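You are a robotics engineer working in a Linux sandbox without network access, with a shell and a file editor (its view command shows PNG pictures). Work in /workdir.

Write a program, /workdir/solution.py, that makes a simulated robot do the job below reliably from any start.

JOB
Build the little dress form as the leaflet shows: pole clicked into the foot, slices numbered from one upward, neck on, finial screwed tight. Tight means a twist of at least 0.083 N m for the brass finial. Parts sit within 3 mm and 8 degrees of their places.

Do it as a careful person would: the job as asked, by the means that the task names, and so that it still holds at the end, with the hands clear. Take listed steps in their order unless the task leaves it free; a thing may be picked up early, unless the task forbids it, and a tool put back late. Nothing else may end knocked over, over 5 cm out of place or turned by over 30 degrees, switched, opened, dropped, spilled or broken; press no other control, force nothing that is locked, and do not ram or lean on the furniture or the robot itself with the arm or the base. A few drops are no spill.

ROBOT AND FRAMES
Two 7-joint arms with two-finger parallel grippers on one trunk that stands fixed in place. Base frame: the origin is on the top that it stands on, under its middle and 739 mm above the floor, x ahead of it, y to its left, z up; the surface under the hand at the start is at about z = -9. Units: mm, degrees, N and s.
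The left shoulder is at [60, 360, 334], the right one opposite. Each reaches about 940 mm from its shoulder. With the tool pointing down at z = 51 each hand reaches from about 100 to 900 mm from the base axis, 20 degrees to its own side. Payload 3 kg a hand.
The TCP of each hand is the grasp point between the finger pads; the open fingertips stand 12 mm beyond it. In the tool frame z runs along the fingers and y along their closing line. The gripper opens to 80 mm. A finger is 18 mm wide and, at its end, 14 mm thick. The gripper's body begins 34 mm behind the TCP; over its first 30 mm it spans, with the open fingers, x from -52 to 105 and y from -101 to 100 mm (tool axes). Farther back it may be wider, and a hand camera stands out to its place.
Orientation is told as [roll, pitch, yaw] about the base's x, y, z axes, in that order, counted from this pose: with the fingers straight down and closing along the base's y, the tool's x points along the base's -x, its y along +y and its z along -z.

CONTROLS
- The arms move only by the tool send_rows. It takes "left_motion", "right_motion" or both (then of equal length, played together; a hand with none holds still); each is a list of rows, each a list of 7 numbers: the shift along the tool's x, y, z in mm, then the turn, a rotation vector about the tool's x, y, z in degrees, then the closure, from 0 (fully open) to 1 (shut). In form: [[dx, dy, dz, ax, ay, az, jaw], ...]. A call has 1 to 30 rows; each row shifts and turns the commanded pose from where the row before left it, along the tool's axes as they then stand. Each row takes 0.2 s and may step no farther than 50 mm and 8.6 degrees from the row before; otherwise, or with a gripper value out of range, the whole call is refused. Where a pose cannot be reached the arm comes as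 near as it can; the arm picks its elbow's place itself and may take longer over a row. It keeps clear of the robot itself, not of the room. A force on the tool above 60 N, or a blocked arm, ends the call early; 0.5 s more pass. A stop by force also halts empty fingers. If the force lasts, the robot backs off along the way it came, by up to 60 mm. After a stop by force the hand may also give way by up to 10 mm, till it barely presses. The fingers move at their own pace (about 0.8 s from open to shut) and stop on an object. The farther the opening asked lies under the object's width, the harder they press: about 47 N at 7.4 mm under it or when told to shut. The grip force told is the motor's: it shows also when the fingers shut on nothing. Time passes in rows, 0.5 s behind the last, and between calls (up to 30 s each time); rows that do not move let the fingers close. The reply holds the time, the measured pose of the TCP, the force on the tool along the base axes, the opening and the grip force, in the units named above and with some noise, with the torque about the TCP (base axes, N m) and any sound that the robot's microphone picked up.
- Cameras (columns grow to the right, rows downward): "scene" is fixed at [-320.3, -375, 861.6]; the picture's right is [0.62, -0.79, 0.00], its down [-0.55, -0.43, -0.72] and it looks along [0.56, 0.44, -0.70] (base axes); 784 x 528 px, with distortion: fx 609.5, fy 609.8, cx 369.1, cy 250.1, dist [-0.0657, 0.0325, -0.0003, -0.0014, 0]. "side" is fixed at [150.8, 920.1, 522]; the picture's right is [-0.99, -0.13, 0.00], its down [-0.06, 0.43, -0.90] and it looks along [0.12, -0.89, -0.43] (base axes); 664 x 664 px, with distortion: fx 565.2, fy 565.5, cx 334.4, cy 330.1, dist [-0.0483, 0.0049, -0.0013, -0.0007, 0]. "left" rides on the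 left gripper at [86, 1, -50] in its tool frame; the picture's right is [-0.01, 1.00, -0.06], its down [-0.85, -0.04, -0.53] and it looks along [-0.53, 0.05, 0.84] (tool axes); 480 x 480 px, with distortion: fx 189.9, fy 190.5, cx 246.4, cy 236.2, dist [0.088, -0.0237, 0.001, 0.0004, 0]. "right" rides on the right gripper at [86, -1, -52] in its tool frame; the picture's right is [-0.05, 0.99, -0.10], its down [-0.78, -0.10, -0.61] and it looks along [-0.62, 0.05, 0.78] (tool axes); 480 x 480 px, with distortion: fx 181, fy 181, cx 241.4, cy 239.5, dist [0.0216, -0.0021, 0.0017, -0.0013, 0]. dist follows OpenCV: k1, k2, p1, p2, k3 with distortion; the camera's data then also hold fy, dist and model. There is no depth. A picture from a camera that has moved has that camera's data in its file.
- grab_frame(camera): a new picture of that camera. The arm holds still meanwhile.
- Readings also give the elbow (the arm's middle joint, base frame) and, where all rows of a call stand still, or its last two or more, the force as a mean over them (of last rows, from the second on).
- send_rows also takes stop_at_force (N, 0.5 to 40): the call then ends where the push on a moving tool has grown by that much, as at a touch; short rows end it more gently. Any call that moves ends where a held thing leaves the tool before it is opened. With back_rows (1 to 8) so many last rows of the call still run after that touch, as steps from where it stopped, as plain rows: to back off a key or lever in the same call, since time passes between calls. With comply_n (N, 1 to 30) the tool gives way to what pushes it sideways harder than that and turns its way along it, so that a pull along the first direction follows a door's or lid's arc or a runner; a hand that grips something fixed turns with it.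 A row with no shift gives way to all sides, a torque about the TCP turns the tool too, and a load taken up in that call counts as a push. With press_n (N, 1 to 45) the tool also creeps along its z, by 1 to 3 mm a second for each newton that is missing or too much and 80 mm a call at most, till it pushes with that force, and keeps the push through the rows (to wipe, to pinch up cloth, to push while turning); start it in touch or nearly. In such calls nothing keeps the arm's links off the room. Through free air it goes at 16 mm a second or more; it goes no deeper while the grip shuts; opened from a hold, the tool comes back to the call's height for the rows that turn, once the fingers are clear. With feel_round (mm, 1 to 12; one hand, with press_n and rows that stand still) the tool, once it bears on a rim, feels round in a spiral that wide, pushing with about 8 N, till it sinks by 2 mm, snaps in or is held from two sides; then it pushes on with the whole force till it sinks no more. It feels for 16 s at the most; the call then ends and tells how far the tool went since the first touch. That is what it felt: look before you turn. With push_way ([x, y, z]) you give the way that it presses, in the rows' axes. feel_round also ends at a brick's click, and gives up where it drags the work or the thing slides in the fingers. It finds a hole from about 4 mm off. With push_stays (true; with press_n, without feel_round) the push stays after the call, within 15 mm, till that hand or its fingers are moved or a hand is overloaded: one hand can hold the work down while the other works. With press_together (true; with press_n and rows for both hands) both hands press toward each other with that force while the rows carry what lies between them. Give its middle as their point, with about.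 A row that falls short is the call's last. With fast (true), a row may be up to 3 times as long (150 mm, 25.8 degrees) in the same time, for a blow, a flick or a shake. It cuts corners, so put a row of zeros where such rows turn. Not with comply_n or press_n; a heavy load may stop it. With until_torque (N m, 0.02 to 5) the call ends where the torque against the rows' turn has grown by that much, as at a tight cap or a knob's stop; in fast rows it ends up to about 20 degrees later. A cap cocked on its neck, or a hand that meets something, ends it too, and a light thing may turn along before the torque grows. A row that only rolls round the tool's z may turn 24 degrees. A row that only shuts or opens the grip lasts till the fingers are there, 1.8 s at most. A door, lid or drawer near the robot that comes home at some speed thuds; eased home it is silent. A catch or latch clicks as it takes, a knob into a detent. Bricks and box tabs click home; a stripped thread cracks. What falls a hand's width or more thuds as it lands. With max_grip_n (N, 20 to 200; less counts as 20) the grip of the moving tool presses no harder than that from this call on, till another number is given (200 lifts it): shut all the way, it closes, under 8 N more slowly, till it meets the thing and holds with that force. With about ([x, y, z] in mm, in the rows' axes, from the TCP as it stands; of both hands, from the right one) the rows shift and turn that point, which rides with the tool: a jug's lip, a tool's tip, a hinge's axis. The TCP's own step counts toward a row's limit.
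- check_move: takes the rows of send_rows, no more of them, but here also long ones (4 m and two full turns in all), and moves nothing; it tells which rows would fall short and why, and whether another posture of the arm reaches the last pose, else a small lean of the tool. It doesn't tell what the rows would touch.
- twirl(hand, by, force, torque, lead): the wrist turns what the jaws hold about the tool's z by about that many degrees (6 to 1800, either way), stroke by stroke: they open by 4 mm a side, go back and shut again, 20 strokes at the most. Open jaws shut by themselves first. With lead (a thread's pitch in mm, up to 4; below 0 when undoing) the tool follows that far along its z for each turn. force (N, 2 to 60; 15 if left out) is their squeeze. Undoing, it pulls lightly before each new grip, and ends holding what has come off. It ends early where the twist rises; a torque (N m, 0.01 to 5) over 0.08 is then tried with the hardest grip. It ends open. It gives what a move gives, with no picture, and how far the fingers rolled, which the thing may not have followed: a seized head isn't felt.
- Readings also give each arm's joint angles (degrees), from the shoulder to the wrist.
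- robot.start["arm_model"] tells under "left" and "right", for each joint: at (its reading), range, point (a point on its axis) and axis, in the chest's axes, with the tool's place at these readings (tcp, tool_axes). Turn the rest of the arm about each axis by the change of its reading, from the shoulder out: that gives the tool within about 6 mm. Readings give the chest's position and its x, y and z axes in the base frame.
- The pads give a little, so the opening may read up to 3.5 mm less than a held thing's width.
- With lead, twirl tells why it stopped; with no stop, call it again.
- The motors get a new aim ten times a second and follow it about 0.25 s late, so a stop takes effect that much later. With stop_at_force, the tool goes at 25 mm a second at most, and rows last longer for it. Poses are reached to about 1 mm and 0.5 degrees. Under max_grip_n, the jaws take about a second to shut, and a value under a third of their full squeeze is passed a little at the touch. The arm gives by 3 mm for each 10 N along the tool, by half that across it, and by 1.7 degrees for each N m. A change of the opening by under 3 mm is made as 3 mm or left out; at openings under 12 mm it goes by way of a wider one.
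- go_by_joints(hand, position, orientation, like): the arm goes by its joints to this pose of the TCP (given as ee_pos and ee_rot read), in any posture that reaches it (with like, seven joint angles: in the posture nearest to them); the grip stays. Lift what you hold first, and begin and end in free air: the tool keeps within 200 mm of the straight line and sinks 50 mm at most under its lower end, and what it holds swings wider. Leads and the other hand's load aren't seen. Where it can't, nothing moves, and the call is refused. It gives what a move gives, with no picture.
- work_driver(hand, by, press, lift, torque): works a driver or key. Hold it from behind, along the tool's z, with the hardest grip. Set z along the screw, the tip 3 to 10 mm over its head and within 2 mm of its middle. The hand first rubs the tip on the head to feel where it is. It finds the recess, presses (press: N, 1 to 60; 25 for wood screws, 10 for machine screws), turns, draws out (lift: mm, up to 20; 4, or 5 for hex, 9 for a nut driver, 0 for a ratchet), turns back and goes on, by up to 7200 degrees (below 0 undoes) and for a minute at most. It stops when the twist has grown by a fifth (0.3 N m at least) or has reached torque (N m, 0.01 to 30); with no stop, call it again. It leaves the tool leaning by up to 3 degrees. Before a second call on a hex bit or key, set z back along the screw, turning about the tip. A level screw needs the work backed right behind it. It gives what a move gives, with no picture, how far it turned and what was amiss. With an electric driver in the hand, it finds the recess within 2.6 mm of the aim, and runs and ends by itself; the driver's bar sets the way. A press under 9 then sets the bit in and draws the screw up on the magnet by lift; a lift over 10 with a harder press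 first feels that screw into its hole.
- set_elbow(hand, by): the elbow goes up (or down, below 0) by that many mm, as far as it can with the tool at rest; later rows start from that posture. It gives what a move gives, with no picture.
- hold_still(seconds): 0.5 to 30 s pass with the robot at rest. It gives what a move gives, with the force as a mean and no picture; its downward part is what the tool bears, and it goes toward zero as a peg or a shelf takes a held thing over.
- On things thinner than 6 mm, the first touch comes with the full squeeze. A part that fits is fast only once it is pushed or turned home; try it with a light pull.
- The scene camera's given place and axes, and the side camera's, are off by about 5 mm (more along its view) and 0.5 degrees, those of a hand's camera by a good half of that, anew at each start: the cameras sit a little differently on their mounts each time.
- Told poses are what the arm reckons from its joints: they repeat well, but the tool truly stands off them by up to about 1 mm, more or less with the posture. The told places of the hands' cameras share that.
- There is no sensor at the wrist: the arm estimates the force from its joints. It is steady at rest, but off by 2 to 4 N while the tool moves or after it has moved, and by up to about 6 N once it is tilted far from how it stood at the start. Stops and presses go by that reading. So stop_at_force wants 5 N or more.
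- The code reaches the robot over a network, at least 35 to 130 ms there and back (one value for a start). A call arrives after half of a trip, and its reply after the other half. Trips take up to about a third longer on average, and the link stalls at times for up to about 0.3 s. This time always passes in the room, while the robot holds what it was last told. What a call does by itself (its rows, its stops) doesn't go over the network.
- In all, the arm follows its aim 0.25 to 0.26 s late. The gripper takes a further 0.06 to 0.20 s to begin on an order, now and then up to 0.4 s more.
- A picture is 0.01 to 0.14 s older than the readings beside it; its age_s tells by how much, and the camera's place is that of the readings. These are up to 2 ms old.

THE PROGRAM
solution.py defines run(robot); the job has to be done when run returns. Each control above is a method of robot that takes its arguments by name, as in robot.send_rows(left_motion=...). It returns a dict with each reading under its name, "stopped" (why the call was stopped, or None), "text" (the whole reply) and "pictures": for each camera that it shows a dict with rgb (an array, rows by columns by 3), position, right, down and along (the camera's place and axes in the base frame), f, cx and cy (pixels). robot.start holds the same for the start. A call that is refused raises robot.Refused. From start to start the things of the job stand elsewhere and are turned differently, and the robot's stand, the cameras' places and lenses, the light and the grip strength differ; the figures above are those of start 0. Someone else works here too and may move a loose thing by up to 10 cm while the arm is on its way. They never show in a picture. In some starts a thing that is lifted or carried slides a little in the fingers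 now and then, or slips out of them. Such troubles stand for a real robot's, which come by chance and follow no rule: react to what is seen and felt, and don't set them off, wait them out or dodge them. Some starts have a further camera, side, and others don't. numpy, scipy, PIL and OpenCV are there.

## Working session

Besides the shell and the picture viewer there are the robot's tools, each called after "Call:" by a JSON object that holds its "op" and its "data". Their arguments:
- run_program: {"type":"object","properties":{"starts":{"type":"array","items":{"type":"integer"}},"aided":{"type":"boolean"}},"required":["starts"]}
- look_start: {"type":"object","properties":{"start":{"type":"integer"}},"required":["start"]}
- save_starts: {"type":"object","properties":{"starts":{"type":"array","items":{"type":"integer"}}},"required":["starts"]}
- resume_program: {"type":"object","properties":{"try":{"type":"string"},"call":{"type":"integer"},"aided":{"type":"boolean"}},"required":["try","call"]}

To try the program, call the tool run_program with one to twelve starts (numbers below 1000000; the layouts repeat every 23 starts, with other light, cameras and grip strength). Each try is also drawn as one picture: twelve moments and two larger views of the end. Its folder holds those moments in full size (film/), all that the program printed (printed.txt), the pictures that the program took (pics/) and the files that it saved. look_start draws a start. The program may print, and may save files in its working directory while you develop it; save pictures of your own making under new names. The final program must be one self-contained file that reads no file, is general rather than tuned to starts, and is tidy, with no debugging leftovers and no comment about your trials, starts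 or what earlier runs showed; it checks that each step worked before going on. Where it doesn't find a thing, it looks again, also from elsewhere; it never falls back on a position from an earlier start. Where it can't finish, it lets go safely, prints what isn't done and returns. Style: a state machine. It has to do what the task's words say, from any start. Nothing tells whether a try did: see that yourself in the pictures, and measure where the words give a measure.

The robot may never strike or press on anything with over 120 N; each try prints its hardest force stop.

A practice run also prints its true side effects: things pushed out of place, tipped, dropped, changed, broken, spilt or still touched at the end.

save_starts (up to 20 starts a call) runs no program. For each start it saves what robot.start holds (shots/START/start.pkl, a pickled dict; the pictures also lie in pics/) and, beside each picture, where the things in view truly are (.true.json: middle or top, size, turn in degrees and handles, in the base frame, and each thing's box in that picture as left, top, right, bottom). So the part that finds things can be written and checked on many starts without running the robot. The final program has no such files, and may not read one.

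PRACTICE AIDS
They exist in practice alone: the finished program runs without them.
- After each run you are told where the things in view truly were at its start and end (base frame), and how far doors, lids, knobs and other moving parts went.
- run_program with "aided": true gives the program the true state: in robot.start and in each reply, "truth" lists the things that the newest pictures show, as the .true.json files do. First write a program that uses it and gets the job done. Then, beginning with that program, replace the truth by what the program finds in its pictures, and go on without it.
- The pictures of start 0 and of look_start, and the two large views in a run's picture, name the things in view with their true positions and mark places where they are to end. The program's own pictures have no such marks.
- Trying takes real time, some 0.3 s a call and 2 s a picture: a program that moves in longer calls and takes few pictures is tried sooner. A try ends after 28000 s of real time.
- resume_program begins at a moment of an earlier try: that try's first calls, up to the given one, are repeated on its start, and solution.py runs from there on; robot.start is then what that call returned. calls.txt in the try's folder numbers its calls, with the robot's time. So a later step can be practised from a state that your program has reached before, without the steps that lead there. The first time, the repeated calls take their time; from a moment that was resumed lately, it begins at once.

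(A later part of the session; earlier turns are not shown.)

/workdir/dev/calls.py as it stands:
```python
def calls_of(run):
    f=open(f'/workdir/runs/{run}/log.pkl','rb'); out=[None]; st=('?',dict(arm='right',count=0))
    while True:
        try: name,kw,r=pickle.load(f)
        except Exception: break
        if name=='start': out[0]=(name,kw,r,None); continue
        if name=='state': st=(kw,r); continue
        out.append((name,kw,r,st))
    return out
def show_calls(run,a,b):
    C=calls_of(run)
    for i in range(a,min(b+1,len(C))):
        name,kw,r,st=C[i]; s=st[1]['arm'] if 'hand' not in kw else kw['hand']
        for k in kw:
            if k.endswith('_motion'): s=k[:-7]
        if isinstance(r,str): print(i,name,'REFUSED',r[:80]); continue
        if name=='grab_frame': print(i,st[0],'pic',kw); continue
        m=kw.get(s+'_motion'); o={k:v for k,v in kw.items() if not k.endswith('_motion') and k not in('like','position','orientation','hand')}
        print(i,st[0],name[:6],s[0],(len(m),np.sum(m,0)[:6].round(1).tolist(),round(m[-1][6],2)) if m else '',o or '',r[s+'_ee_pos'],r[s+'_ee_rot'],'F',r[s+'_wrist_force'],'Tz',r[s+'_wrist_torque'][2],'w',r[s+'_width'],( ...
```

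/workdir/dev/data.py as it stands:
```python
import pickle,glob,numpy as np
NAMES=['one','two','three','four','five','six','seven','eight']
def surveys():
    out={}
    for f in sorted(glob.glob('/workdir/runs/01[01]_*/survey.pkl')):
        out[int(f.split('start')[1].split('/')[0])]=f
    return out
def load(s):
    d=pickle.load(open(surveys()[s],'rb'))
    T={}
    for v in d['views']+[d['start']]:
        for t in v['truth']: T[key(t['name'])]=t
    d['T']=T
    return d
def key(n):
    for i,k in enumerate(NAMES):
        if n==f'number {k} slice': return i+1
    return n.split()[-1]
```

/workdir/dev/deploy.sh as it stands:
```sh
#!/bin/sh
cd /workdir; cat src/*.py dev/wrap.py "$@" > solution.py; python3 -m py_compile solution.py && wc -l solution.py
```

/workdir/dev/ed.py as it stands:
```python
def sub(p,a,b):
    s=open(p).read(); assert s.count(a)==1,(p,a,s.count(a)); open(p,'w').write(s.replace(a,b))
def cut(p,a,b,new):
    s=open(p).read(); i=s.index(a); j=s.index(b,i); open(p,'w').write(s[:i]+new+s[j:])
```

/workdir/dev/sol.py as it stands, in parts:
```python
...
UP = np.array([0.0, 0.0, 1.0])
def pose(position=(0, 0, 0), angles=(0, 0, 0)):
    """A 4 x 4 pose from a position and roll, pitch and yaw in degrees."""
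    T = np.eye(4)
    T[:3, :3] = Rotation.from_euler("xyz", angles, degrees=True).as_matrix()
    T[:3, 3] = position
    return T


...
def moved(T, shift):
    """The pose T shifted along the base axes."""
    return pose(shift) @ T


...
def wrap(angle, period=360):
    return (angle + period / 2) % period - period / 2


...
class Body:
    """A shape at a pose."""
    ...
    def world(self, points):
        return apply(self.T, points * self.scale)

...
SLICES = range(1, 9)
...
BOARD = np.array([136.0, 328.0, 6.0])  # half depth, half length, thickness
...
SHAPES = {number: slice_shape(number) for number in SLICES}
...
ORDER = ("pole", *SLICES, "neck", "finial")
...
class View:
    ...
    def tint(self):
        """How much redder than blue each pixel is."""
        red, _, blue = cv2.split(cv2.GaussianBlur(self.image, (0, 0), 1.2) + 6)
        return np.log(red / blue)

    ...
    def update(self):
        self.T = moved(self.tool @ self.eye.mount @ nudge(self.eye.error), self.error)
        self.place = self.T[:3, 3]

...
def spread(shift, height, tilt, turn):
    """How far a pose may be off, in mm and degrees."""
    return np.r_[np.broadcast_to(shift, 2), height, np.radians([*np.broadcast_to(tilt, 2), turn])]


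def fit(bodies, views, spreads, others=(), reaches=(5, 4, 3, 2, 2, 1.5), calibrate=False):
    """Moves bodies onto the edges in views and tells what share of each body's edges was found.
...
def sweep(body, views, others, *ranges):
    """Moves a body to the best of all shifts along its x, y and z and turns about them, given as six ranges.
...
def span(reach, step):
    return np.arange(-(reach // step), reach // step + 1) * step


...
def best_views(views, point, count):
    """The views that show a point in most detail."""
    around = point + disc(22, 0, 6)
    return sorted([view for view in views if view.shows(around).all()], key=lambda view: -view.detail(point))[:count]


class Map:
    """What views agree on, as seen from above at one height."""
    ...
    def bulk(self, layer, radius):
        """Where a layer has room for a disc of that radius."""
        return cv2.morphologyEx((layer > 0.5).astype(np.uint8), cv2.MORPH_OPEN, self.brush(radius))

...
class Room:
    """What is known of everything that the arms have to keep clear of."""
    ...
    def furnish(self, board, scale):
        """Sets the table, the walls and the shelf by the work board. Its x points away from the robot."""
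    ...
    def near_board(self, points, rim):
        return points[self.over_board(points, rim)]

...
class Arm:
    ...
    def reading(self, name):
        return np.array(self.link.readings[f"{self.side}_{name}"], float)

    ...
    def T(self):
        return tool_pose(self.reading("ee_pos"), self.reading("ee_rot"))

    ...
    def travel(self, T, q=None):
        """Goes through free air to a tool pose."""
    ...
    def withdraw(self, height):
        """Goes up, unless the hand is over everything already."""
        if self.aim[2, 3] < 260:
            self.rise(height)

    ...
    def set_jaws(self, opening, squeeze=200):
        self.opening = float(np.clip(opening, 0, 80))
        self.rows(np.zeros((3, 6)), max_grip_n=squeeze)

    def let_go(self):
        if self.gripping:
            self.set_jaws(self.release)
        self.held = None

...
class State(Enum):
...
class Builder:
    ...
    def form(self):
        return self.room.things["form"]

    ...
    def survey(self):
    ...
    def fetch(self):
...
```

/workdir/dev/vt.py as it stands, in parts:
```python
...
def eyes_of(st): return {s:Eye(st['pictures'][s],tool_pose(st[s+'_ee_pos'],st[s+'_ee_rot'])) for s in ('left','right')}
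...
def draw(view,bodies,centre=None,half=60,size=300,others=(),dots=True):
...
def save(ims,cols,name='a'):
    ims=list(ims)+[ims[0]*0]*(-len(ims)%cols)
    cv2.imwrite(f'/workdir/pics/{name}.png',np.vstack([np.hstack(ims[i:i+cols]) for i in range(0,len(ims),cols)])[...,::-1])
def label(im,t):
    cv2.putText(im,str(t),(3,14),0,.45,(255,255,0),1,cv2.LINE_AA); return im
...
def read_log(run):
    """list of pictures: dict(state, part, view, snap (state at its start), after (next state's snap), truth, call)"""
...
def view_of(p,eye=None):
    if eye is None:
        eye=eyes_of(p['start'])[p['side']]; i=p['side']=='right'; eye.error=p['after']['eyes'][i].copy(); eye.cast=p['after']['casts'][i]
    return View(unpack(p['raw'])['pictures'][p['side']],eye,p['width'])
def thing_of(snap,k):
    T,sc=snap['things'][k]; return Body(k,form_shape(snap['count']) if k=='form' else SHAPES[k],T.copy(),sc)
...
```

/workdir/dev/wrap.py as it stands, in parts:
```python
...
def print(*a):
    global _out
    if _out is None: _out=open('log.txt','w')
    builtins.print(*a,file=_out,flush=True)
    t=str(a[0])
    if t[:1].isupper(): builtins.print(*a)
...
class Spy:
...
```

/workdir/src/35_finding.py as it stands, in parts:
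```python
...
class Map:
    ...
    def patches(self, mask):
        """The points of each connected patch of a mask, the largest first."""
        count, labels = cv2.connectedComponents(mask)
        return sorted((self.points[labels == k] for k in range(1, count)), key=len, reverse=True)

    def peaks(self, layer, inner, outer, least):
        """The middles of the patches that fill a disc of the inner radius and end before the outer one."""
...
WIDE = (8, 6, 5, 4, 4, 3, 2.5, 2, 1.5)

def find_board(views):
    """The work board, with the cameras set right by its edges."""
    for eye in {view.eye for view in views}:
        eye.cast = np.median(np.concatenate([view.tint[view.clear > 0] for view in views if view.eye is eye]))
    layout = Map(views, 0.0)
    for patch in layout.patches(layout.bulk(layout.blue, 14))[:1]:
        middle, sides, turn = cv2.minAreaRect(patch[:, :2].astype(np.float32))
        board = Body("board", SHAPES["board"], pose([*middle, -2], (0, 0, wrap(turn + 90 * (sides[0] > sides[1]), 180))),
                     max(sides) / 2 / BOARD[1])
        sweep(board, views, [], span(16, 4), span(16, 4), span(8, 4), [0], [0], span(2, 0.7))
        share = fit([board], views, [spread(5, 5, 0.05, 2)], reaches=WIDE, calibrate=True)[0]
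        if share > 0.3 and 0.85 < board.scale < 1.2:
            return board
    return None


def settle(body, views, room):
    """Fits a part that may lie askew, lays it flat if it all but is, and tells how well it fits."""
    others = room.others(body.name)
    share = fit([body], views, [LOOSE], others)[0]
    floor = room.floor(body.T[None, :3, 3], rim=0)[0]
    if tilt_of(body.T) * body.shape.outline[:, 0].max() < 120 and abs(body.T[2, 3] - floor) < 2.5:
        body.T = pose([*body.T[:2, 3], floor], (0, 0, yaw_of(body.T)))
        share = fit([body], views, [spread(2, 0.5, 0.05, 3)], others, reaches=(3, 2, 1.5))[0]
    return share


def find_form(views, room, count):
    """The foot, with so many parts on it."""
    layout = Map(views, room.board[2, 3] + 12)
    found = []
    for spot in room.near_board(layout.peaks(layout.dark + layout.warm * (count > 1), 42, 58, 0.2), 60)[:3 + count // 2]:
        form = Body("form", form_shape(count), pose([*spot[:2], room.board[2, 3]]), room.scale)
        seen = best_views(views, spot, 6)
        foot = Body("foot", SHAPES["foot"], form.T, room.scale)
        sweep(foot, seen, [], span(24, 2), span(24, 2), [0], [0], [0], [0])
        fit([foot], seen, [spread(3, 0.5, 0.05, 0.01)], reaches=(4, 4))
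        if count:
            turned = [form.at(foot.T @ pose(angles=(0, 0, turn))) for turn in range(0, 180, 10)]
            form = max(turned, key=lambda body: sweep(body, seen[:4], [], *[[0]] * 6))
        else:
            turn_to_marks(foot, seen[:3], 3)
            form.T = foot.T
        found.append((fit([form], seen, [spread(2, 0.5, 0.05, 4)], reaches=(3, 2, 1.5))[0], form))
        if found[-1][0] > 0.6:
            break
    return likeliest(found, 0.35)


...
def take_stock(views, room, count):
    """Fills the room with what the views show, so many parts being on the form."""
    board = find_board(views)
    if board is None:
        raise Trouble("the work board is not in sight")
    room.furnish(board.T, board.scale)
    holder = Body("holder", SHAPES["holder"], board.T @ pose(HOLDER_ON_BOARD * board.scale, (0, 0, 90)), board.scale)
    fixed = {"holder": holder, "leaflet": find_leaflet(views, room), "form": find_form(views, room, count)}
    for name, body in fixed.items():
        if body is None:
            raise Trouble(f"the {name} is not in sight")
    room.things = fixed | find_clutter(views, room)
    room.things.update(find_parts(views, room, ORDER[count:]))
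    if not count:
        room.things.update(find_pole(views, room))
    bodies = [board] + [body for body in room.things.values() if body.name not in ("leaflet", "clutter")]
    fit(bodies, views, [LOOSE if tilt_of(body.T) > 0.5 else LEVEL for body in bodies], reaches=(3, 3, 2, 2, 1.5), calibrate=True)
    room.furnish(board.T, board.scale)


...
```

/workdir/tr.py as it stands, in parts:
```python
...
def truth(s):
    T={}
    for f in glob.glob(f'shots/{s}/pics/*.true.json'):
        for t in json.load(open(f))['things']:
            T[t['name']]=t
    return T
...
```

```bash
cd /workdir && ./py <<'E'
import glob,os
for f in sorted(glob.glob('/workdir/runs/*/log.pkl')):
    run=f.split('/')[-2]
    try: C=calls_of(run)
    except Exception as e: continue
    for i in range(1,len(C)):
        r=C[i][2]
        if isinstance(r,str): continue
        if r.get('stopped') and 'left' in r['stopped']:
            s=C[i][3][1]['arm']; j=max([k for k in range(i) if k and 'max_grip_n' in C[k][1]] or [1])
            print(run,i,C[i][3][0],ORDER[C[i][3][1]['count']],C[i][0],r[s+'_ee_pos'],'rise %.0f'%(r[s+'_ee_pos'][2]-C[j][2][s+'_ee_pos'][2]),'dt %.1f'%(r['clock']-C[j][2]['clock']),r.get('heard'),r['stopped'][:40])
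E
```

```text
019_start0 71 thread 1 send_rows [291.8, -9.8, 200.8] rise -179 dt 109.1 None stopped in row 8 (left hand): the force 
019_start0 77 thread 1 send_rows [291.3, -9.5, 200.7] rise -179 dt 115.8 None stopped in row 8 (left hand): the force 
019_start0 194 thread 6 send_rows [292.3, -12.7, 200.4] rise -180 dt 280.4 None stopped in row 7 (left hand): the force 
019_start0 255 fetch neck send_rows [485.1, 310.5, 9.4] rise -371 dt 362.2 None stopped in row 7 (left hand): the force 
021_start2 97 fetch 3 send_rows [245.6, 48.3, 38.4] rise 25 dt 1.2 None stopped in row 4 (right hand): the held 
021_start2 130 fetch 3 send_rows [480.4, -350.0, 450.0] rise -0 dt 1.2 None stopped in row 4 (left hand): the held t
021_start2 162 fetch 3 send_rows [480.5, 350.4, 449.6] rise -0 dt 1.2 None stopped in row 4 (right hand): the held 
021_start2 195 fetch 3 send_rows [479.7, -349.7, 449.4] rise 0 dt 1.3 None stopped in row 4 (left hand): the held t
021_start2 227 fetch 3 send_rows [480.0, 350.1, 450.1] rise -0 dt 1.2 None stopped in row 4 (right hand): the held 
021_start2 354 fetch 8 send_rows [480.1, 349.6, 450.0] rise 0 dt 1.3 None stopped in row 4 (right hand): the held 
021_start2 393 fetch 8 send_rows [337.4, -412.1, 33.8] rise 19 dt 1.2 None stopped in row 3 (right hand): the held 
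021_start2 426 fetch 8 send_rows [336.9, -415.4, 37.5] rise 22 dt 1.1 None stopped in row 4 (right hand): the held 
021_start2 458 fetch 8 send_rows [480.0, -350.0, 450.7] rise -0 dt 10.6 None stopped in row 3 (left hand): the held t
021_start2 491 fetch 8 send_rows [480.5, 349.8, 449.9] rise 0 dt 1.2 None stopped in row 4 (right hand): the held 
021_start2 553 fetch 8 send_rows [337.9, -411.4, 36.9] rise 23 dt 1.2 None stopped in row 4 (right hand): the held 
021_start2 672 lower finial send_rows [396.2, -52.1, 211.1] rise 199 dt 9.3 None stopped in row 4 (left hand): the force 
021_start2 675 lower finial send_rows [396.6, -50.5, 207.7] rise 196 dt 12.5 None stopped in row 3 (left hand): the force 
021_start2 713 screw finial send_rows [396.2, -51.9, 204.8] rise -0 dt 4.0 None stopped in row 10 (left hand): the torqu
021_start2 721 screw finial send_rows [396.4, -51.8, 204.4] rise -1 dt 8.2 None stopped in row 28 (left hand): the torqu
021_start2 747 screw finial send_rows [394.9, -52.2, 204.1] rise -1 dt 8.2 None stopped in row 23 (left hand): the torqu
021_start4 128 fetch 3 send_rows [452.9, -26.9, 39.5] rise 22 dt 1.2 None stopped in row 4 (right hand): the held 
021_start4 160 fetch 3 send_rows [480.0, -349.5, 449.9] rise 0 dt 1.2 None stopped in row 4 (left hand): the held t
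021_start4 192 fetch 3 send_rows [480.1, 350.6, 449.9] rise -0 dt 1.0 None stopped in row 3 (right hand): the held 
021_start4 422 fetch 8 send_rows [479.8, 350.0, 449.7] rise 0 dt 6.8 None stopped in row 3 (right hand): the held 
021_start4 518 fetch 8 send_rows [424.0, -353.3, 27.4] rise -423 dt 7.3 None stopped in row 3 (right hand): the held 
021_start5 190 fetch 8 send_rows [419.1, -280.7, 25.2] rise -209 dt 8.9 None stopped in row 3 (left hand): the held t
021_start5 222 fetch 8 send_rows [480.0, 350.1, 449.8] rise -0 dt 1.2 None stopped in row 4 (right hand): the held 
021_start5 253 fetch 8 send_rows [480.4, -349.8, 450.0] rise 0 dt 8.3 None stopped in row 1 (left hand): the held t
021_start5 285 fetch 8 send_rows [480.1, 349.6, 450.0] rise -0 dt 1.0 None stopped in row 3 (right hand): the held 
021_start5 316 fetch 8 send_rows [480.4, -350.2, 450.2] rise 0 dt 7.7 None stopped in row 2 (left hand): the held t
021_start5 349 fetch 8 send_rows [479.8, 350.0, 449.6] rise -0 dt 1.1 None stopped in row 4 (right hand): the held 
021_start5 380 fetch 8 send_rows [480.1, -349.8, 450.1] rise 0 dt 8.5 None stopped in row 3 (left hand): the held t
021_start5 413 fetch 8 send_rows [480.2, 350.0, 450.1] rise -0 dt 1.1 None stopped in row 4 (right hand): the held 
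021_start5 444 fetch 8 send_rows [479.9, -350.0, 450.1] rise -0 dt 8.3 None stopped in row 3 (left hand): the held t
022_start5 18 ? pole send_rows [341.5, -176.5, 20.2] rise 10 dt 1.6 None stopped in row 4 (right hand): the held 
022_start5 30 ? pole send_rows [341.9, -175.5, 20.3] rise 10 dt 1.8 None stopped in row 5 (right hand): the held 
022_start5 42 ? pole send_rows [344.5, -175.9, 22.8] rise 11 dt 1.5 None stopped in row 4 (right hand): the held 
022_start5 65 ? pole send_rows [345.0, -174.5, 23.0] rise 10 dt 1.6 None stopped in row 4 (right hand): the held 
022_start5 77 ? pole send_rows [345.4, -173.4, 23.0] rise 10 dt 1.7 None stopped in row 5 (right hand): the held 
022_start5 89 ? pole send_rows [346.0, -170.9, 23.1] rise 11 dt 2.0 None stopped in row 6 (right hand): the held 
024_start4 45 ? pole send_rows [400.6, -328.2, 19.9] rise 5 dt 1.7 None stopped in row 4 (right hand): the held 
025_start4 32 ? pole send_rows [377.8, -216.2, 30.6] rise 14 dt 1.4 None stopped in row 4 (right hand): the held 
025_start4 120 ? pole send_rows [388.1, -221.6, 29.8] rise 13 dt 1.4 None stopped in row 4 (right hand): the held 
025_start4 166 ? pole send_rows [378.4, -222.4, 29.3] rise 14 dt 1.3 None stopped in row 4 (right hand): the held 
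025_start4 177 ? pole send_rows [383.7, -220.0, 30.8] rise 14 dt 1.3 None stopped in row 4 (right hand): the held 
025_start4 188 ? pole send_rows [388.7, -218.1, 29.2] rise 14 dt 1.3 None stopped in row 4 (right hand): the held 
025_start4 199 ? pole send_rows [394.0, -216.5, 28.2] rise 13 dt 1.3 None stopped in row 4 (right hand): the held 
025_start4 210 ? pole send_rows [399.7, -215.0, 28.3] rise 12 dt 1.2 None stopped in row 4 (right hand): the held 
025_start4 220 ? pole send_rows [402.5, -214.3, 14.3] rise -54 dt 7.1 None stopped in row 3 (right hand): the held 
028_start2 28 set_down 8 send_rows [405.2, -304.3, 14.5] rise -41 dt 6.9 None stopped in row 2 (right hand): the held 
028_start2 43 set_down 8 send_rows [405.3, -304.5, 18.4] rise 5 dt 0.9 None stopped in row 3 (right hand): the held 
028_start2 57 set_down 8 send_rows [405.4, -305.1, 19.7] rise 6 dt 1.6 None stopped in row 3 (right hand): the held 
028_start2 70 set_down 8 send_rows [405.9, -305.0, 17.1] rise -43 dt 6.4 None stopped in row 3 (right hand): the held 
028_start2 85 set_down 8 send_rows [406.1, -305.3, 17.5] rise 3 dt 1.1 None stopped in row 1 (right hand): the held 
028_start2 99 set_down 8 send_rows [406.1, -306.5, 19.4] rise 5 dt 1.5 None stopped in row 3 (right hand): the held 
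028_start2 169 set_down 8 send_rows [406.8, -307.0, 24.9] rise 11 dt 1.8 None stopped in row 5 (right hand): the held 
028_start2 183 set_down 8 send_rows [406.9, -307.1, 22.4] rise -27 dt 4.7 None stopped in row 1 (right hand): the held 
029_start2 15 set_down 8 send_rows [406.0, -304.1, 24.2] rise 11 dt 2.0 None stopped in row 5 (right hand): the held 
029_start2 25 set_down 8 send_rows [406.3, -304.1, 23.3] rise 10 dt 1.6 None stopped in row 5 (right hand): the held 
029_start2 35 set_down 8 send_rows [406.0, -304.3, 26.4] rise 13 dt 1.8 None stopped in row 6 (right hand): the held 
029_start2 51 set_down 8 send_rows [408.0, -304.2, 24.3] rise 13 dt 1.7 None stopped in row 6 (right hand): the held 
029_start2 63 set_down 8 send_rows [406.8, -302.6, 23.3] rise 12 dt 2.3 None stopped in row 8 (right hand): the held 
029_start2 73 set_down 8 send_rows [403.3, -301.9, 26.7] rise 11 dt 2.0 None stopped in row 5 (right hand): the held 
029_start2 85 set_down 8 send_rows [403.2, -301.6, 23.6] rise 10 dt 1.7 None stopped in row 6 (right hand): the held 
029_start2 97 set_down 8 send_rows [404.1, -301.3, 24.0] rise 10 dt 2.2 None stopped in row 8 (right hand): the held 
029_start2 123 set_down 8 send_rows [406.4, -303.6, 26.4] rise 12 dt 1.6 None stopped in row 6 (right hand): the held 
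029_start2 135 set_down 8 send_rows [406.1, -303.0, 26.4] rise 12 dt 1.7 None stopped in row 7 (right hand): the held 
029_start2 166 set_down 8 send_rows [405.3, -300.2, 24.4] rise 10 dt 1.9 None stopped in row 7 (right hand): the held 
030_start4 215 fetch 8 send_rows [378.8, -383.7, 32.3] rise 21 dt 1.0 None stopped in row 3 (right hand): the held 
030_start4 226 fetch 8 send_rows [380.7, -382.7, 35.0] rise 23 dt 1.1 None stopped in row 4 (right hand): the held 
030_start4 237 fetch 8 send_rows [377.2, -386.0, 35.9] rise 24 dt 1.1 None stopped in row 4 (right hand): the held 
030_start4 248 fetch 8 send_rows [378.4, -385.2, 31.8] rise 22 dt 1.2 None stopped in row 3 (right hand): the held 
030_start4 259 fetch 8 send_rows [379.8, -383.5, 32.0] rise 22 dt 1.1 None stopped in row 3 (right hand): the held 
030_start4 270 fetch 8 send_rows [379.4, -383.0, 31.6] rise 22 dt 1.1 None stopped in row 3 (right hand): the held 
030_start4 281 fetch 8 send_rows [380.0, -383.2, 34.2] rise 23 dt 1.2 None stopped in row 4 (right hand): the held 
030_start4 292 fetch 8 send_rows [379.5, -383.1, 33.0] rise 22 dt 1.2 None stopped in row 4 (right hand): the held 
030_start5 134 line_up 4 go_by_joints [442.0, 27.8, 79.4] rise 68 dt 3.9 None stopped (left hand): the held thing left
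031_start4 164 ? pole send_rows [360.8, -419.0, 55.1] rise 35 dt 5.0 None stopped in row 7 (right hand): the held 
032_start10 215 lower 8 send_rows [328.0, -36.8, 200.1] rise 192 dt 12.7 None stopped in row 7 (left hand): the force 
032_start10 237 lower neck send_rows [331.2, -16.7, 205.4] rise 192 dt 12.4 None stopped in row 8 (left hand): the force 
032_start10 242 lower neck send_rows [331.2, -15.9, 205.6] rise 193 dt 17.0 None stopped in row 3 (left hand): the force 
032_start10 247 lower neck send_rows [331.7, -17.2, 205.6] rise 193 dt 21.5 None stopped in row 3 (left hand): the force 
032_start10 254 lower neck send_rows [331.3, -15.2, 205.4] rise 192 dt 27.9 None stopped in row 4 (left hand): the force 
032_start4 111 line_up 2 go_by_joints [328.9, 106.8, 174.4] rise 159 dt 4.1 None stopped (right hand): the held thing lef
032_start4 347 fetch finial send_rows [246.8, 323.9, 47.5] rise 32 dt 1.2 None stopped in row 4 (right hand): the held 
032_start7 35 fetch pole send_rows [480.0, 349.8, 449.8] rise -0 dt 2.3 None stopped in row 2 (right hand): the held 
032_start7 85 lower pole send_rows [297.4, 38.5, 183.9] rise 31 dt 11.5 snap stopped in row 10 (left hand): the force
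032_start7 252 lower neck send_rows [308.2, 40.9, 214.2] rise 202 dt 9.3 None stopped in row 7 (left hand): the force 
032_start7 257 lower neck send_rows [308.8, 40.7, 214.5] rise 203 dt 13.6 None stopped in row 3 (left hand): the force 
032_start7 260 lower neck send_rows [308.9, 40.6, 214.7] rise 203 dt 16.2 None stopped in row 3 (left hand): the force 
032_start7 267 lower neck send_rows [309.5, 42.0, 215.0] rise 203 dt 22.2 None stopped in row 3 (left hand): the force 
032_start7 288 lower finial send_rows [307.8, 39.8, 221.6] rise 210 dt 9.3 None stopped in row 4 (left hand): the force 
032_start7 307 screw finial send_rows [307.1, 40.8, 216.8] rise -1 dt 8.6 None stopped in row 2 (left hand): the torque
032_start7 360 screw finial send_rows [307.4, 40.2, 217.8] rise -0 dt 3.0 None stopped in row 9 (left hand): the torque
032_start8 121 lower 4 send_rows [319.8, -173.7, 205.2] rise 190 dt 12.0 None stopped in row 8 (left hand): the force 
032_start9 183 line_up 8 go_by_joints [533.8, -276.0, 140.6] rise 134 dt 5.3 None stopped (right hand): the held thing lef
032_start9 220 set_down 8 go_by_joints [514.7, -408.8, 77.6] rise 57 dt 9.5 None stopped (right hand): the held thing lef
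```

```bash
cd /workdir && cat > dev/drops.py <<'E'
class Dropper(Builder):
    part='pole'
def run(robot):
  try:
    b=Dropper(Spy(robot)); spy=b.link.robot; b.survey()
    rng=np.random.default_rng(int(abs(robot.start['left_ee_pos'][0]*10)))
    for batch in (('pole','finial','neck',1,2,4,5),('finial','neck',6,7,3,1),('finial','neck',2,4,5)):
        for name in batch:
            b.part=name; b.tried=[]
            if name not in b.room.things: continue
            try:
                if b.fetch() is not State.LINE_UP: continue
                arm=b.arm; h=rng.uniform(0,130); s=rng.uniform(0,.7)
                d=(b.form.T-arm.T)[:3,3]*[s,s,0]
                arm.travel(moved(arm.aim,d+[0,0,h]))
                arm.set_jaws(min(80,arm.width+6)); arm.held=None; print('Dropped',name,arm.T[:3,3],arm.reading('ee_rot'))
            except Trouble as t:
                print('Trouble',name,t); b.arm.let_go(); b.arm.withdraw(40)
        b.part='pole'
        try: b.survey()
        except Trouble as t: print('Trouble',t)
        print('Tilts',{k:round(t['tilt']) for k,t in spy.truth.items() if t.get('tilt',0)>2})
  except Exception: print(traceback.format_exc())
E
dev/deploy.sh dev/drops.py
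```

```text
1876 solution.py
```

Call:
{"op": "run_program", "data": {"starts": [0,3,6,8], "aided": true}}

```text
start 0: the program ran to its end; ended at 400 s after 244 calls; force stops 0; side effects: none; picture: runs/035_start0/film.png
truly, at the start (base frame, mm): iron foot middle [291.0, -13.0, 24.0], turned -95.0 degrees; number one slice middle [263.0, -360.0, 2.0], turned 82.0 degrees; number two slice middle [271.0, -119.0, 5.0], turned -117.0 degrees; number three slice middle [125.0, 56.0, -1.0], turned 97.0 degrees; number four slice middle [334.0, 298.0, 5.0], turned -1.0 degrees; number five slice middle [387.0, 18.0, 5.0], turned -6.0 degrees; number six slice middle [376.0, 141.0, 5.0], turned 179.0 degrees; number seven slice middle [219.0, 293.0, 5.0], turned -166.0 degrees; number eight slice middle [153.0, -220.0, 5.0], turned 77.0 degrees; wooden neck middle [485.0, 309.0, 3.0], turned -7.0 degrees; flat pole middle [359.0, -116.0, 84.0], turned 79.0 degrees; brass finial middle [440.0, 288.0, 11.0], turned -16.0 degrees; leaflet middle [557.0, -68.0, 124.0], turned -102.0 degrees; blue work board middle [292.0, 2.0, 6.0], turned -101.0 degrees; orange t-shirt middle [359.0, 520.0, 22.0], its own corners (two of the hem, then the upper outer ends) [[366.0, 484.0, -2.0], [374.0, 510.0, -7.0], [453.0, 560.0, -8.0], [254.0, 512.0, -7.0]], the middle of its top edge [349.0, 566.0, -7.0], 21% lying open
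truly, at the end (base frame, mm): iron foot middle [291.0, -13.0, 24.0], turned -95.0 degrees; number one slice middle [337.0, -241.0, 5.0], turned 84.0 degrees; number two slice middle [271.0, -119.0, 5.0], turned -117.0 degrees; number three slice middle [179.0, 62.0, 5.0], turned 109.0 degrees; number four slice middle [308.0, 116.0, 5.0], turned 0.0 degrees; number five slice middle [448.0, 33.0, 3.0], turned -14.0 degrees; number six slice middle [341.0, 76.0, 15.0], turned -177.0 degrees; number seven slice middle [251.0, 162.0, 5.0], turned -166.0 degrees; number eight slice middle [154.0, -220.0, 5.0], turned 77.0 degrees; wooden neck middle [308.0, 65.0, 5.0], turned 176.0 degrees; flat pole middle [216.0, -71.0, 3.0], turned 10.0 degrees; brass finial middle [392.0, 213.0, 7.0], turned 1.0 degrees; blue work board middle [292.0, 2.0, 6.0], turned -101.0 degrees; leaflet middle [557.0, -69.0, 124.0], turned -102.0 degrees
Dropped pole [328.5 -69.2 278. ] [-0.2  0.2 79.2]
Dropped finial [382.3 170.8 169.1] [  0.1   0.1 -29.5]
Dropped neck [444.4 245.3 189.7] [   3.4  -13.  -112.2]
Dropped 1 [ 276.1 -220.   136.6] [ 0.1 31.4 81.7]
Trouble 2 the fingers met something on the way to slice 2
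Dropped 4 [309.3 115.2  86.1] [ 0.1  0.  -0.8]
Dropped 5 [349.3   6.   77.4] [-0.1 -0.2 -6.2]
Trouble the pole is neither in its place nor to be seen on the bench
Tilts {'pole': 90, 'finial': 116}
Dropped neck [338.5  66.4 176.6] [ -0.2   0.5 168.2]
Dropped 6 [341.5  78.  137.6] [  0.   -0.1 178.4]
Dropped 7 [249.7 162.2 176.5] [   0.2    0.1 -165.9]
Dropped 3 [135.5  51.  172.4] [  -0.2    0.2 -103.2]
Trouble 1 the fingers met something on the way to slice 1
Trouble the pole is neither in its place nor to be seen on the bench
Tilts {3: 180, 6: 24, 'neck': 180, 'pole': 90, 'finial': 116}
Trouble 2 the fingers met something on the way to slice 2
Dropped 5 [315.6  -1.7 140.6] [  0.1  -0.4 -18.6]
Trouble the pole is neither in its place nor to be seen on the bench
Tilts {3: 180, 5: 8, 6: 18, 'neck': 180, 'pole': 90, 'finial': 116}

start 3: the program ran to its end; ended at 464 s after 282 calls; force stops 0; side effects: none; picture: runs/035_start3/film.png
truly, at the start (base frame, mm): iron foot middle [368.0, 106.0, 29.0], turned -148.0 degrees; number one slice middle [420.0, 274.0, 8.0], turned -173.0 degrees; number two slice middle [305.0, 246.0, 8.0], turned -92.0 degrees; number three slice middle [218.0, 0.0, 8.0], turned -114.0 degrees; number four slice middle [206.0, 315.0, 8.0], turned -132.0 degrees; number five slice middle [393.0, -37.0, 8.0], turned 150.0 degrees; number six slice middle [319.0, -217.0, 8.0], turned 128.0 degrees; number seven slice middle [204.0, 395.0, 8.0], turned 7.0 degrees; number eight slice middle [524.0, -177.0, 8.0], turned -11.0 degrees; wooden neck middle [392.0, 414.0, 9.0], turned 175.0 degrees; flat pole middle [458.0, -2.0, 93.0], turned -88.0 degrees; brass finial middle [246.0, 247.0, 15.0], turned -127.0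 degrees; leaflet middle [612.0, 177.0, 126.0], turned -83.0 degrees; blue work board middle [352.0, 96.0, 9.0], turned -84.0 degrees
truly, at the end (base frame, mm): iron foot middle [368.0, 106.0, 29.0], turned -148.0 degrees; number one slice middle [374.0, 190.0, 8.0], turned 170.0 degrees; number two slice middle [323.0, 211.0, 19.0], turned -106.0 degrees; number three slice middle [293.0, 105.0, 15.0], turned -133.0 degrees; number four slice middle [277.0, 143.0, 22.0], turned 156.0 degrees; number five slice middle [397.0, -64.0, 8.0], turned -167.0 degrees; number six slice middle [332.0, -117.0, 8.0], turned 128.0 degrees; number seven slice middle [266.0, 314.0, 8.0], turned 17.0 degrees; number eight slice middle [524.0, -177.0, 8.0], turned -11.0 degrees; wooden neck middle [363.0, 390.0, 9.0], turned -92.0 degrees; flat pole middle [532.0, -32.0, 0.0], turned -179.0 degrees; brass finial middle [320.0, 157.0, 15.0], turned -122.0 degrees; blue work board middle [352.0, 96.0, 9.0], turned -84.0 degrees; leaflet middle [618.0, 179.0, 126.0], turned -81.0 degrees
Dropped pole [451.4   7.3 346.2] [-0.2  0.6 91.6]
Dropped finial [256.  238.1 165.1] [ -0.2   0.  -14.8]
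Dropped neck [386.  325.  132.4] [ 0.  -0.2 -4.6]
Dropped 1 [393.3 187.9 153.2] [-0.2 -0.4  6.9]
Trouble 2 the fingers met something on the way to slice 2
Dropped 4 [306.2 204.8 158.5] [-0.1 45.1 37.6]
Dropped 5 [389.5 -17.  137.8] [ -0.1   0.1 149.9]
Trouble the pole is neither in its place nor to be seen on the bench
Tilts {4: 7, 'pole': 90}
Dropped finial [321.9 156.  111. ] [  0.    0.4 -13. ]
Dropped neck [380.8 270.9  75.6] [  0.    0.3 160.3]
Dropped 6 [ 332.1 -117.    95. ] [  0.1   9.3 127.8]
Dropped 7 [271.4 310.2 119. ] [-1.4 45.1  6.4]
Dropped 3 [322.5  72.5 159.7] [   0.1    0.1 -113.9]
Dropped 1 [377.1 132.5 130. ] [-0.4 -0.1 37.4]
Trouble the pole is neither in its place nor to be seen on the bench
Tilts {1: 180, 3: 164, 4: 7, 'pole': 90}
Trouble finial no hand can get at the finial
Dropped neck [377.3 226.  162.6] [ -0.1   0.5 157.1]
Dropped 2 [320.6 215.1 122.6] [ 0.2 -0.4 86.3]
Dropped 4 [299.  125.4 189.3] [ -2.3   7.2 167.9]
Dropped 5 [375.7  67.3 154.4] [  0.    0.  149.9]
Trouble the pole is neither in its place nor to be seen on the bench
Tilts {1: 180, 2: 24, 3: 163, 4: 26, 5: 180, 'pole': 90}

start 6: the program ran to its end; ended at 345 s after 208 calls; force stops 0; side effects: none; picture: runs/035_start6/film.png
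truly, at the start (base frame, mm): iron foot middle [285.0, -44.0, 24.0], turned 6.0 degrees; number one slice middle [168.0, -106.0, 4.0], turned 135.0 degrees; number two slice middle [183.0, 235.0, 3.0], turned 114.0 degrees; number three slice middle [180.0, -271.0, 4.0], turned -145.0 degrees; number four slice middle [441.0, 144.0, 4.0], turned 68.0 degrees; number five slice middle [426.0, 287.0, 4.0], turned -80.0 degrees; number six slice middle [328.0, 190.0, 4.0], turned -165.0 degrees; number seven slice middle [306.0, -177.0, 4.0], turned -150.0 degrees; number eight slice middle [392.0, -282.0, 4.0], turned -172.0 degrees; wooden neck middle [237.0, 116.0, 5.0], turned 178.0 degrees; flat pole middle [373.0, -117.0, 84.0], turned 82.0 degrees; brass finial middle [234.0, 314.0, 11.0], turned 73.0 degrees; leaflet middle [561.0, -38.0, 124.0], turned -98.0 degrees; blue work board middle [299.0, -3.0, 5.0], turned -98.0 degrees
truly, at the end (base frame, mm): iron foot middle [285.0, -44.0, 24.0], turned 6.0 degrees; number one slice middle [221.0, -77.0, 10.0], turned 135.0 degrees; number two slice middle [224.0, 121.0, 4.0], turned 115.0 degrees; number three slice middle [217.0, -187.0, 4.0], turned -146.0 degrees; number four slice middle [376.0, 78.0, 4.0], turned 63.0 degrees; number five slice middle [395.0, 158.0, 4.0], turned -159.0 degrees; number six slice middle [311.0, 49.0, 4.0], turned -164.0 degrees; number seven slice middle [322.0, -100.0, 11.0], turned -129.0 degrees; number eight slice middle [392.0, -282.0, 4.0], turned -172.0 degrees; wooden neck middle [260.0, 27.0, 5.0], turned -178.0 degrees; flat pole middle [293.0, -234.0, 2.0], turned 85.0 degrees; brass finial middle [244.0, 185.0, 7.0], turned -6.0 degrees; leaflet middle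 [561.0, -38.0, 124.0], turned -98.0 degrees; blue work board middle [299.0, -3.0, 5.0], turned -98.0 degrees
Dropped pole [321.9 -73.6 206.1] [-0.2  0.  82.3]
Dropped finial [256.5 160.6 181.3] [  -0.1   -0.1 -163.2]
Dropped neck [263.2  29.3  90.9] [ 0.  -0.1 58.5]
Dropped 1 [225.2 -72.6  73.2] [ -0.1   9.3 135.7]
Dropped 2 [222.1 120.4 132.4] [ -7.1  -5.4 115.2]
Dropped 4 [381.4  73.  101.1] [  -0.1   18.5 -132. ]
Dropped 5 [372.1 161.2 199.5] [-0.1 -0.1 99.6]
Trouble the form is not in sight
Tilts {1: 14, 'pole': 90, 'finial': 116}
Dropped 6 [303.   55.1  79.6] [   0.1    1.1 -163.6]
Dropped 7 [ 296.  -107.4  200.3] [ 0.   0.8 30.4]
Dropped 3 [ 226.7 -178.7   83.3] [   0.1    0.5 -144.9]
Trouble the work board is not in sight
Tilts {1: 14, 7: 15, 'pole': 90, 'finial': 116}
Trouble the work board is not in sight
Tilts {1: 14, 7: 15, 'pole': 90, 'finial': 116}

start 8: the program ran to its end; ended at 350 s after 219 calls; force stops 0; side effects: none; picture: runs/035_start8/film.png
truly, at the start (base frame, mm): iron foot middle [319.0, -173.0, 30.0], turned 97.0 degrees; number one slice middle [301.0, -433.0, 11.0], turned -165.0 degrees; number two slice middle [269.0, -29.0, 11.0], turned -153.0 degrees; number three slice middle [138.0, -161.0, 5.0], turned 48.0 degrees; number four slice middle [502.0, 149.0, 9.0], turned -53.0 degrees; number five slice middle [437.0, -164.0, 11.0], turned 178.0 degrees; number six slice middle [341.0, -289.0, 11.0], turned -96.0 degrees; number seven slice middle [412.0, 4.0, 11.0], turned -170.0 degrees; number eight slice middle [457.0, -404.0, 11.0], turned 176.0 degrees; wooden neck middle [424.0, 162.0, 12.0], turned 83.0 degrees; flat pole middle [426.0, -254.0, 90.0], turned -92.0 degrees; brass finial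 middle [207.0, 158.0, 15.0], turned -2.0 degrees; leaflet middle [594.0, -145.0, 130.0], turned -93.0 degrees; blue work board middle [340.0, -150.0, 12.0], turned -92.0 degrees
truly, at the end (base frame, mm): iron foot middle [319.0, -173.0, 30.0], turned 97.0 degrees; number one slice middle [321.0, -341.0, 20.0], turned 173.0 degrees; number two slice middle [284.0, -95.0, 11.0], turned -151.0 degrees; number three slice middle [216.0, -165.0, 11.0], turned 47.0 degrees; number four slice middle [384.0, -44.0, 21.0], turned -23.0 degrees; number five slice middle [397.0, -142.0, 11.0], turned -86.0 degrees; number six slice middle [337.0, -288.0, 11.0], turned -90.0 degrees; number seven slice middle [412.0, 4.0, 11.0], turned -170.0 degrees; number eight slice middle [457.0, -404.0, 11.0], turned 176.0 degrees; wooden neck middle [362.0, -21.0, 12.0], turned 80.0 degrees; flat pole middle [375.0, -256.0, 9.0], turned 178.0 degrees; brass finial middle [329.0, -53.0, 13.0], turned -134.0 degrees; orange t-shirt middle [324.0, 372.0, 28.0], its own corners (two of the hem, then the upper outer ends) [[336.0, 338.0, 4.0], [340.0, 365.0, -1.0], [410.0, 427.0, -1.0], [221.0, 347.0, -1.0]], the middle of its top edge [307.0, 416.0, 0.0], 21% lying open; blue work board middle [341.0, -150.0, 12.0], turned -92.0 degrees; leaflet middle [594.0, -145.0, 130.0], turned -93.0 degrees
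Dropped pole [ 369.8 -211.3  244.4] [ 0.   0.3 88.6]
Dropped finial [272.3 -45.9 129.4] [  0.5  20.1 178.8]
Dropped neck [365.  -24.6 159. ] [  -0.1    0.3 -126.4]
Dropped 1 [ 313.7 -337.4  169. ] [ 0.  18.5 15. ]
Dropped 2 [276.  -49.  112.3] [ 0.2  0.3 27. ]
Dropped 4 [394.1 -43.7 109.3] [ -6.1   5.  -53.7]
Dropped 5 [ 373.  -168.6  108.3] [ 0.1  9.  -1.9]
Trouble the pole is neither in its place nor to be seen on the bench
Tilts {1: 22, 2: 180, 4: 22, 'pole': 90, 'finial': 116}
Trouble 6 the fingers met something on the way to slice 6
Trouble 7 the fingers met something on the way to slice 7
Dropped 3 [ 216.9 -166.1   91.9] [  -0.2   -0.1 -132.1]
Dropped 1 [284.3 -90.  171.2] [   0.    -0.1 -150.9]
Trouble the work board is not in sight
Tilts {1: 22, 2: 180, 4: 21, 'pole': 90, 'finial': 116}
Dropped 5 [ 397.2 -140.6  134.8] [-0.1 17.5 94.1]
Trouble the work board is not in sight
Tilts {1: 22, 2: 180, 4: 21, 'pole': 90, 'finial': 116}
```

```bash
cd /workdir && cat >> dev/vt.py <<'E'
def tours(run):
    """list of surveys: list of picture records"""
    P=[p for p in read_log(run) if p['state']=='survey']; out=[]
    for p in P:
        if p['k']==0: out.append([])
        out[-1].append(p)
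    return out
def tour_views(S,after=False):
    eyes=eyes_of(S[0]['start']); sn=S[0]['after' if after else 'snap']
    for i,s in enumerate(('left','right')): eyes[s].error=sn['eyes'][i].copy(); eyes[s].cast=sn['casts'][i]
    T={}
    for p in S: T.update(p['truth'])
    return [view_of(p,eyes[p['side']]) for p in S],T
def new_room(): return Room([np.array([60,360,334.]),np.array([60,-360,334.])])
E
./py <<'E'
ims=[]
for run,k in (('035_start6',0),('035_start6',1),('035_start6',2),('035_start8',2)):
    S=tours(run)[k]; V,T=tour_views(S); print(run,k,len(V),[v.eye.error for v in (V[0],V[-1])])
    for eye in {view.eye for view in V}:
        eye.cast = np.median(np.concatenate([view.tint[view.clear > 0] for view in V if view.eye is eye]))
    m=Map(V,0.); im=(np.stack([m.warm,m.bulk(m.blue,14)*.5,m.blue],-1)*255).astype('u1')[::-1,::-1].copy(); ims.append(label(im,(run,k)))
save(ims,2)
E
```

```text
035_start6 0 10 [array([0., 0., 0., 0., 0., 0.]), array([0., 0., 0., 0., 0., 0.])]
035_start6 1 10 [array([ 1.24,  0.57,  3.09,  0.  , -0.  ,  0.  ]), array([ 2.7 ,  1.32, -4.43,  0.  ,  0.  , -0.01])]
035_start6 2 10 [array([ 2.26,  1.6 , -2.07,  0.  ,  0.  , -0.  ]), array([-0.16, -0.35,  6.18,  0.01, -0.  ,  0.  ])]
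035_start8 2 10 [array([ 1.64, -1.36, -0.53, -0.01, -0.  ,  0.  ]), array([-2.3 ,  0.3 ,  1.53,  0.  ,  0.  ,  0.  ])]
```

View /workdir/pics/a.png

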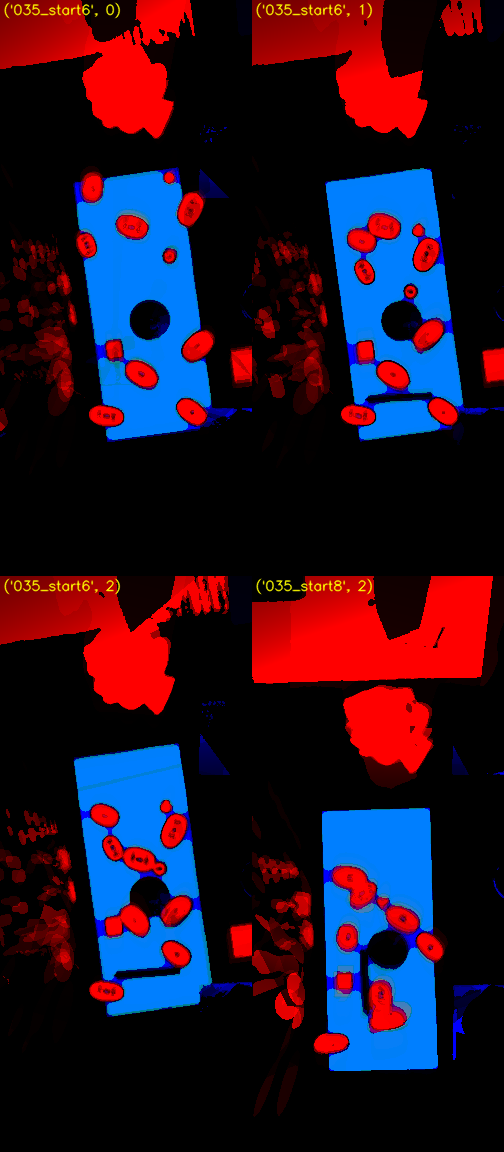

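```bash
cd /workdir && ./py <<'E'
ims=[]
for run,k,names in (('035_start0',3,(3,'neck','finial')),('035_start3',3,(1,5,'neck')),('035_start8',1,(2,'finial'))):
    S=tours(run)[k]; V,T=tour_views(S)
    for n in names:
        c=np.array(T[n]['centre'],float)
        for v in best_views(V,c,2): ims.append(label(draw(v,[],c,40 if n in SLICES else 22,220),(n,T[n]['tilt'])))
    print(T[names[0]])
save(ims,4)
E
```

```text
{'name': 'number three slice', 'centre': [179.0, 62.0, 5.0], 'size': [79.0, 51.0, 15.0], 'yaw': 109.0, 'tilt': 180, 'foot_top_z': [-3.0, 12.0]}
{'name': 'number one slice', 'centre': [374.0, 190.0, 8.0], 'size': [92.0, 58.0, 16.0], 'yaw': 170.0, 'tilt': 180, 'foot_top_z': [0.0, 16.0]}
{'name': 'number two slice', 'centre': [234.0, 32.0, 11.0], 'size': [85.0, 54.0, 15.0], 'yaw': -151.0, 'tilt': 180, 'foot_top_z': [3.0, 18.0]}
```

View /workdir/pics/a.png

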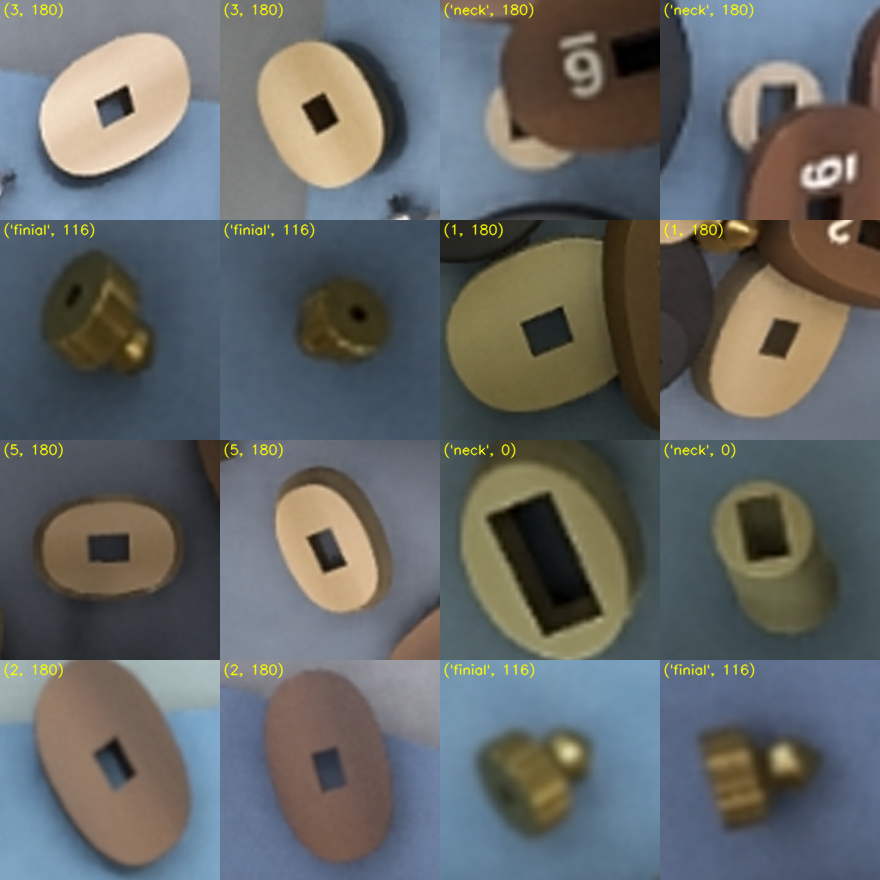

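```bash
cd /workdir && python3 - <<'E'
exec(open('dev/ed.py').read())
P='src/35_finding.py'
cut(P,'def find_board(views):','def settle(','''def board_guesses(views, room):
    """The work board where it was last seen, and where the largest blue patch is."""
    if room.board is not None:
        yield Body("board", SHAPES["board"], room.board, room.scale)
    layout = Map(views, 0.0)
    for patch in layout.patches(layout.bulk(layout.blue, 14))[:1]:
        middle, sides, turn = cv2.minAreaRect(patch[:, :2].astype(np.float32))
        yield Body("board", SHAPES["board"], pose([*middle, -2], (0, 0, wrap(turn + 90 * (sides[0] > sides[1]), 180))),
                   max(sides) / 2 / BOARD[1])


def find_board(views, room):
    """The work board, with the cameras set right by its edges."""
    for eye in {view.eye for view in views}:
        eye.cast = np.median(np.concatenate([view.tint[view.clear > 0] for view in views if view.eye is eye]))
    for board in board_guesses(views, room):
        sweep(board, views, [], span(16, 4), span(16, 4), span(8, 4), [0], [0], span(2, 0.7))
        share = fit([board], views, [spread(5, 5, 0.05, 2)], reaches=WIDE, calibrate=True)[0]
        if share > 0.3 and 0.85 < board.scale < 1.2:
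            return board
    return None


''')
sub(P,'board = find_board(views)\n','board = find_board(views, room)\n')
sub(P,'''    found = []
    for spot in room.near_board(layout.peaks(layout.dark + layout.warm * (count > 1), 42, 58, 0.2), 60)[:3 + count // 2]:
''','''    spots = room.near_board(layout.peaks(layout.dark + layout.warm * (count > 1), 42, 58, 0.2), 60)[:3 + count // 2]
    found = []
    for spot in [body.T[:3, 3] for body in room.things.values() if body.name == "form"] + list(spots):
''')
E
cat > dev/fallen.py <<'E'
import glob
for run in sys.argv[1:]:
    TT=tours(run); V,T=tour_views(TT[0]); sn=TT[0][0]['after']
    for k,S in enumerate(TT[1:],1):
        S[0]['snap']=sn; V,T=tour_views(S); room=new_room(); room.furnish(sn['board'],sn['scale']); room.things['form']=thing_of(sn,'form')
        t=time.time(); take_stock(V,room,0); out=[]
        for n in ORDER:
            b=room.things.get(n)
            if n not in T: continue
            if b is None: out.append(f"{n}({T[n]['tilt']}) MISSING"); continue
            e=b.world(b.shape.height/2*UP)-T[n]['centre']; tl=np.degrees(np.arccos(b.T[2,2].clip(-1,1)))
            bad=norm(e)>3 or abs(tl-T[n]['tilt'])>5
            if bad or T[n]['tilt']>4: out.append(f"{n}({T[n]['tilt']}) "+(f'BAD e{norm(e):.0f} t{tl:.0f}' if bad else 'ok'))
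        print(run,k,'%.0fs'%(time.time()-t),out)
E
(./py 035_start0 035_start3 < dev/fallen.py & ./py 035_start6 035_start8 < dev/fallen.py; wait)
```

```text
035_start6 1 9s ['pole(90) MISSING', '1(14) ok', 'finial(116) MISSING']
035_start6 2 9s ['pole(90) MISSING', '1(14) ok', '7(15) ok', 'finial(116) MISSING']
035_start6 3 9s ['pole(90) MISSING', '1(14) ok', '7(15) ok', 'finial(116) MISSING']
035_start8 1 9s ['pole(90) MISSING', '1(22) BAD e382 t0', '2(180) MISSING', '4(22) MISSING', 'neck(0) MISSING', 'finial(116) MISSING']
035_start8 2 9s ['pole(90) MISSING', '1(22) BAD e249 t0', '2(180) MISSING', '4(21) MISSING', 'finial(116) MISSING']
035_start8 3 9s ['pole(90) MISSING', '1(22) BAD e249 t0', '2(180) MISSING', '4(21) MISSING', 'finial(116) MISSING']
035_start0 1 9s ['pole(90) MISSING', 'finial(116) MISSING']
035_start0 2 9s ['pole(90) MISSING', '3(180) MISSING', '4(0) MISSING', '6(24) MISSING', 'neck(180) MISSING', 'finial(116) BAD e9 t20']
035_start0 3 9s ['pole(90) MISSING', '3(180) MISSING', '4(0) MISSING', '5(8) ok', '6(18) ok', 'neck(180) MISSING', 'finial(116) BAD e9 t8']
035_start3 1 10s ['pole(90) MISSING', '4(7) ok']
035_start3 2 11s ['pole(90) MISSING', '1(180) MISSING', '3(164) MISSING', '4(7) ok']
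035_start3 3 10s ['pole(90) MISSING', '1(180) MISSING', '2(24) MISSING', '3(163) MISSING', '4(26) MISSING', '5(180) MISSING', 'finial(0) MISSING']
```

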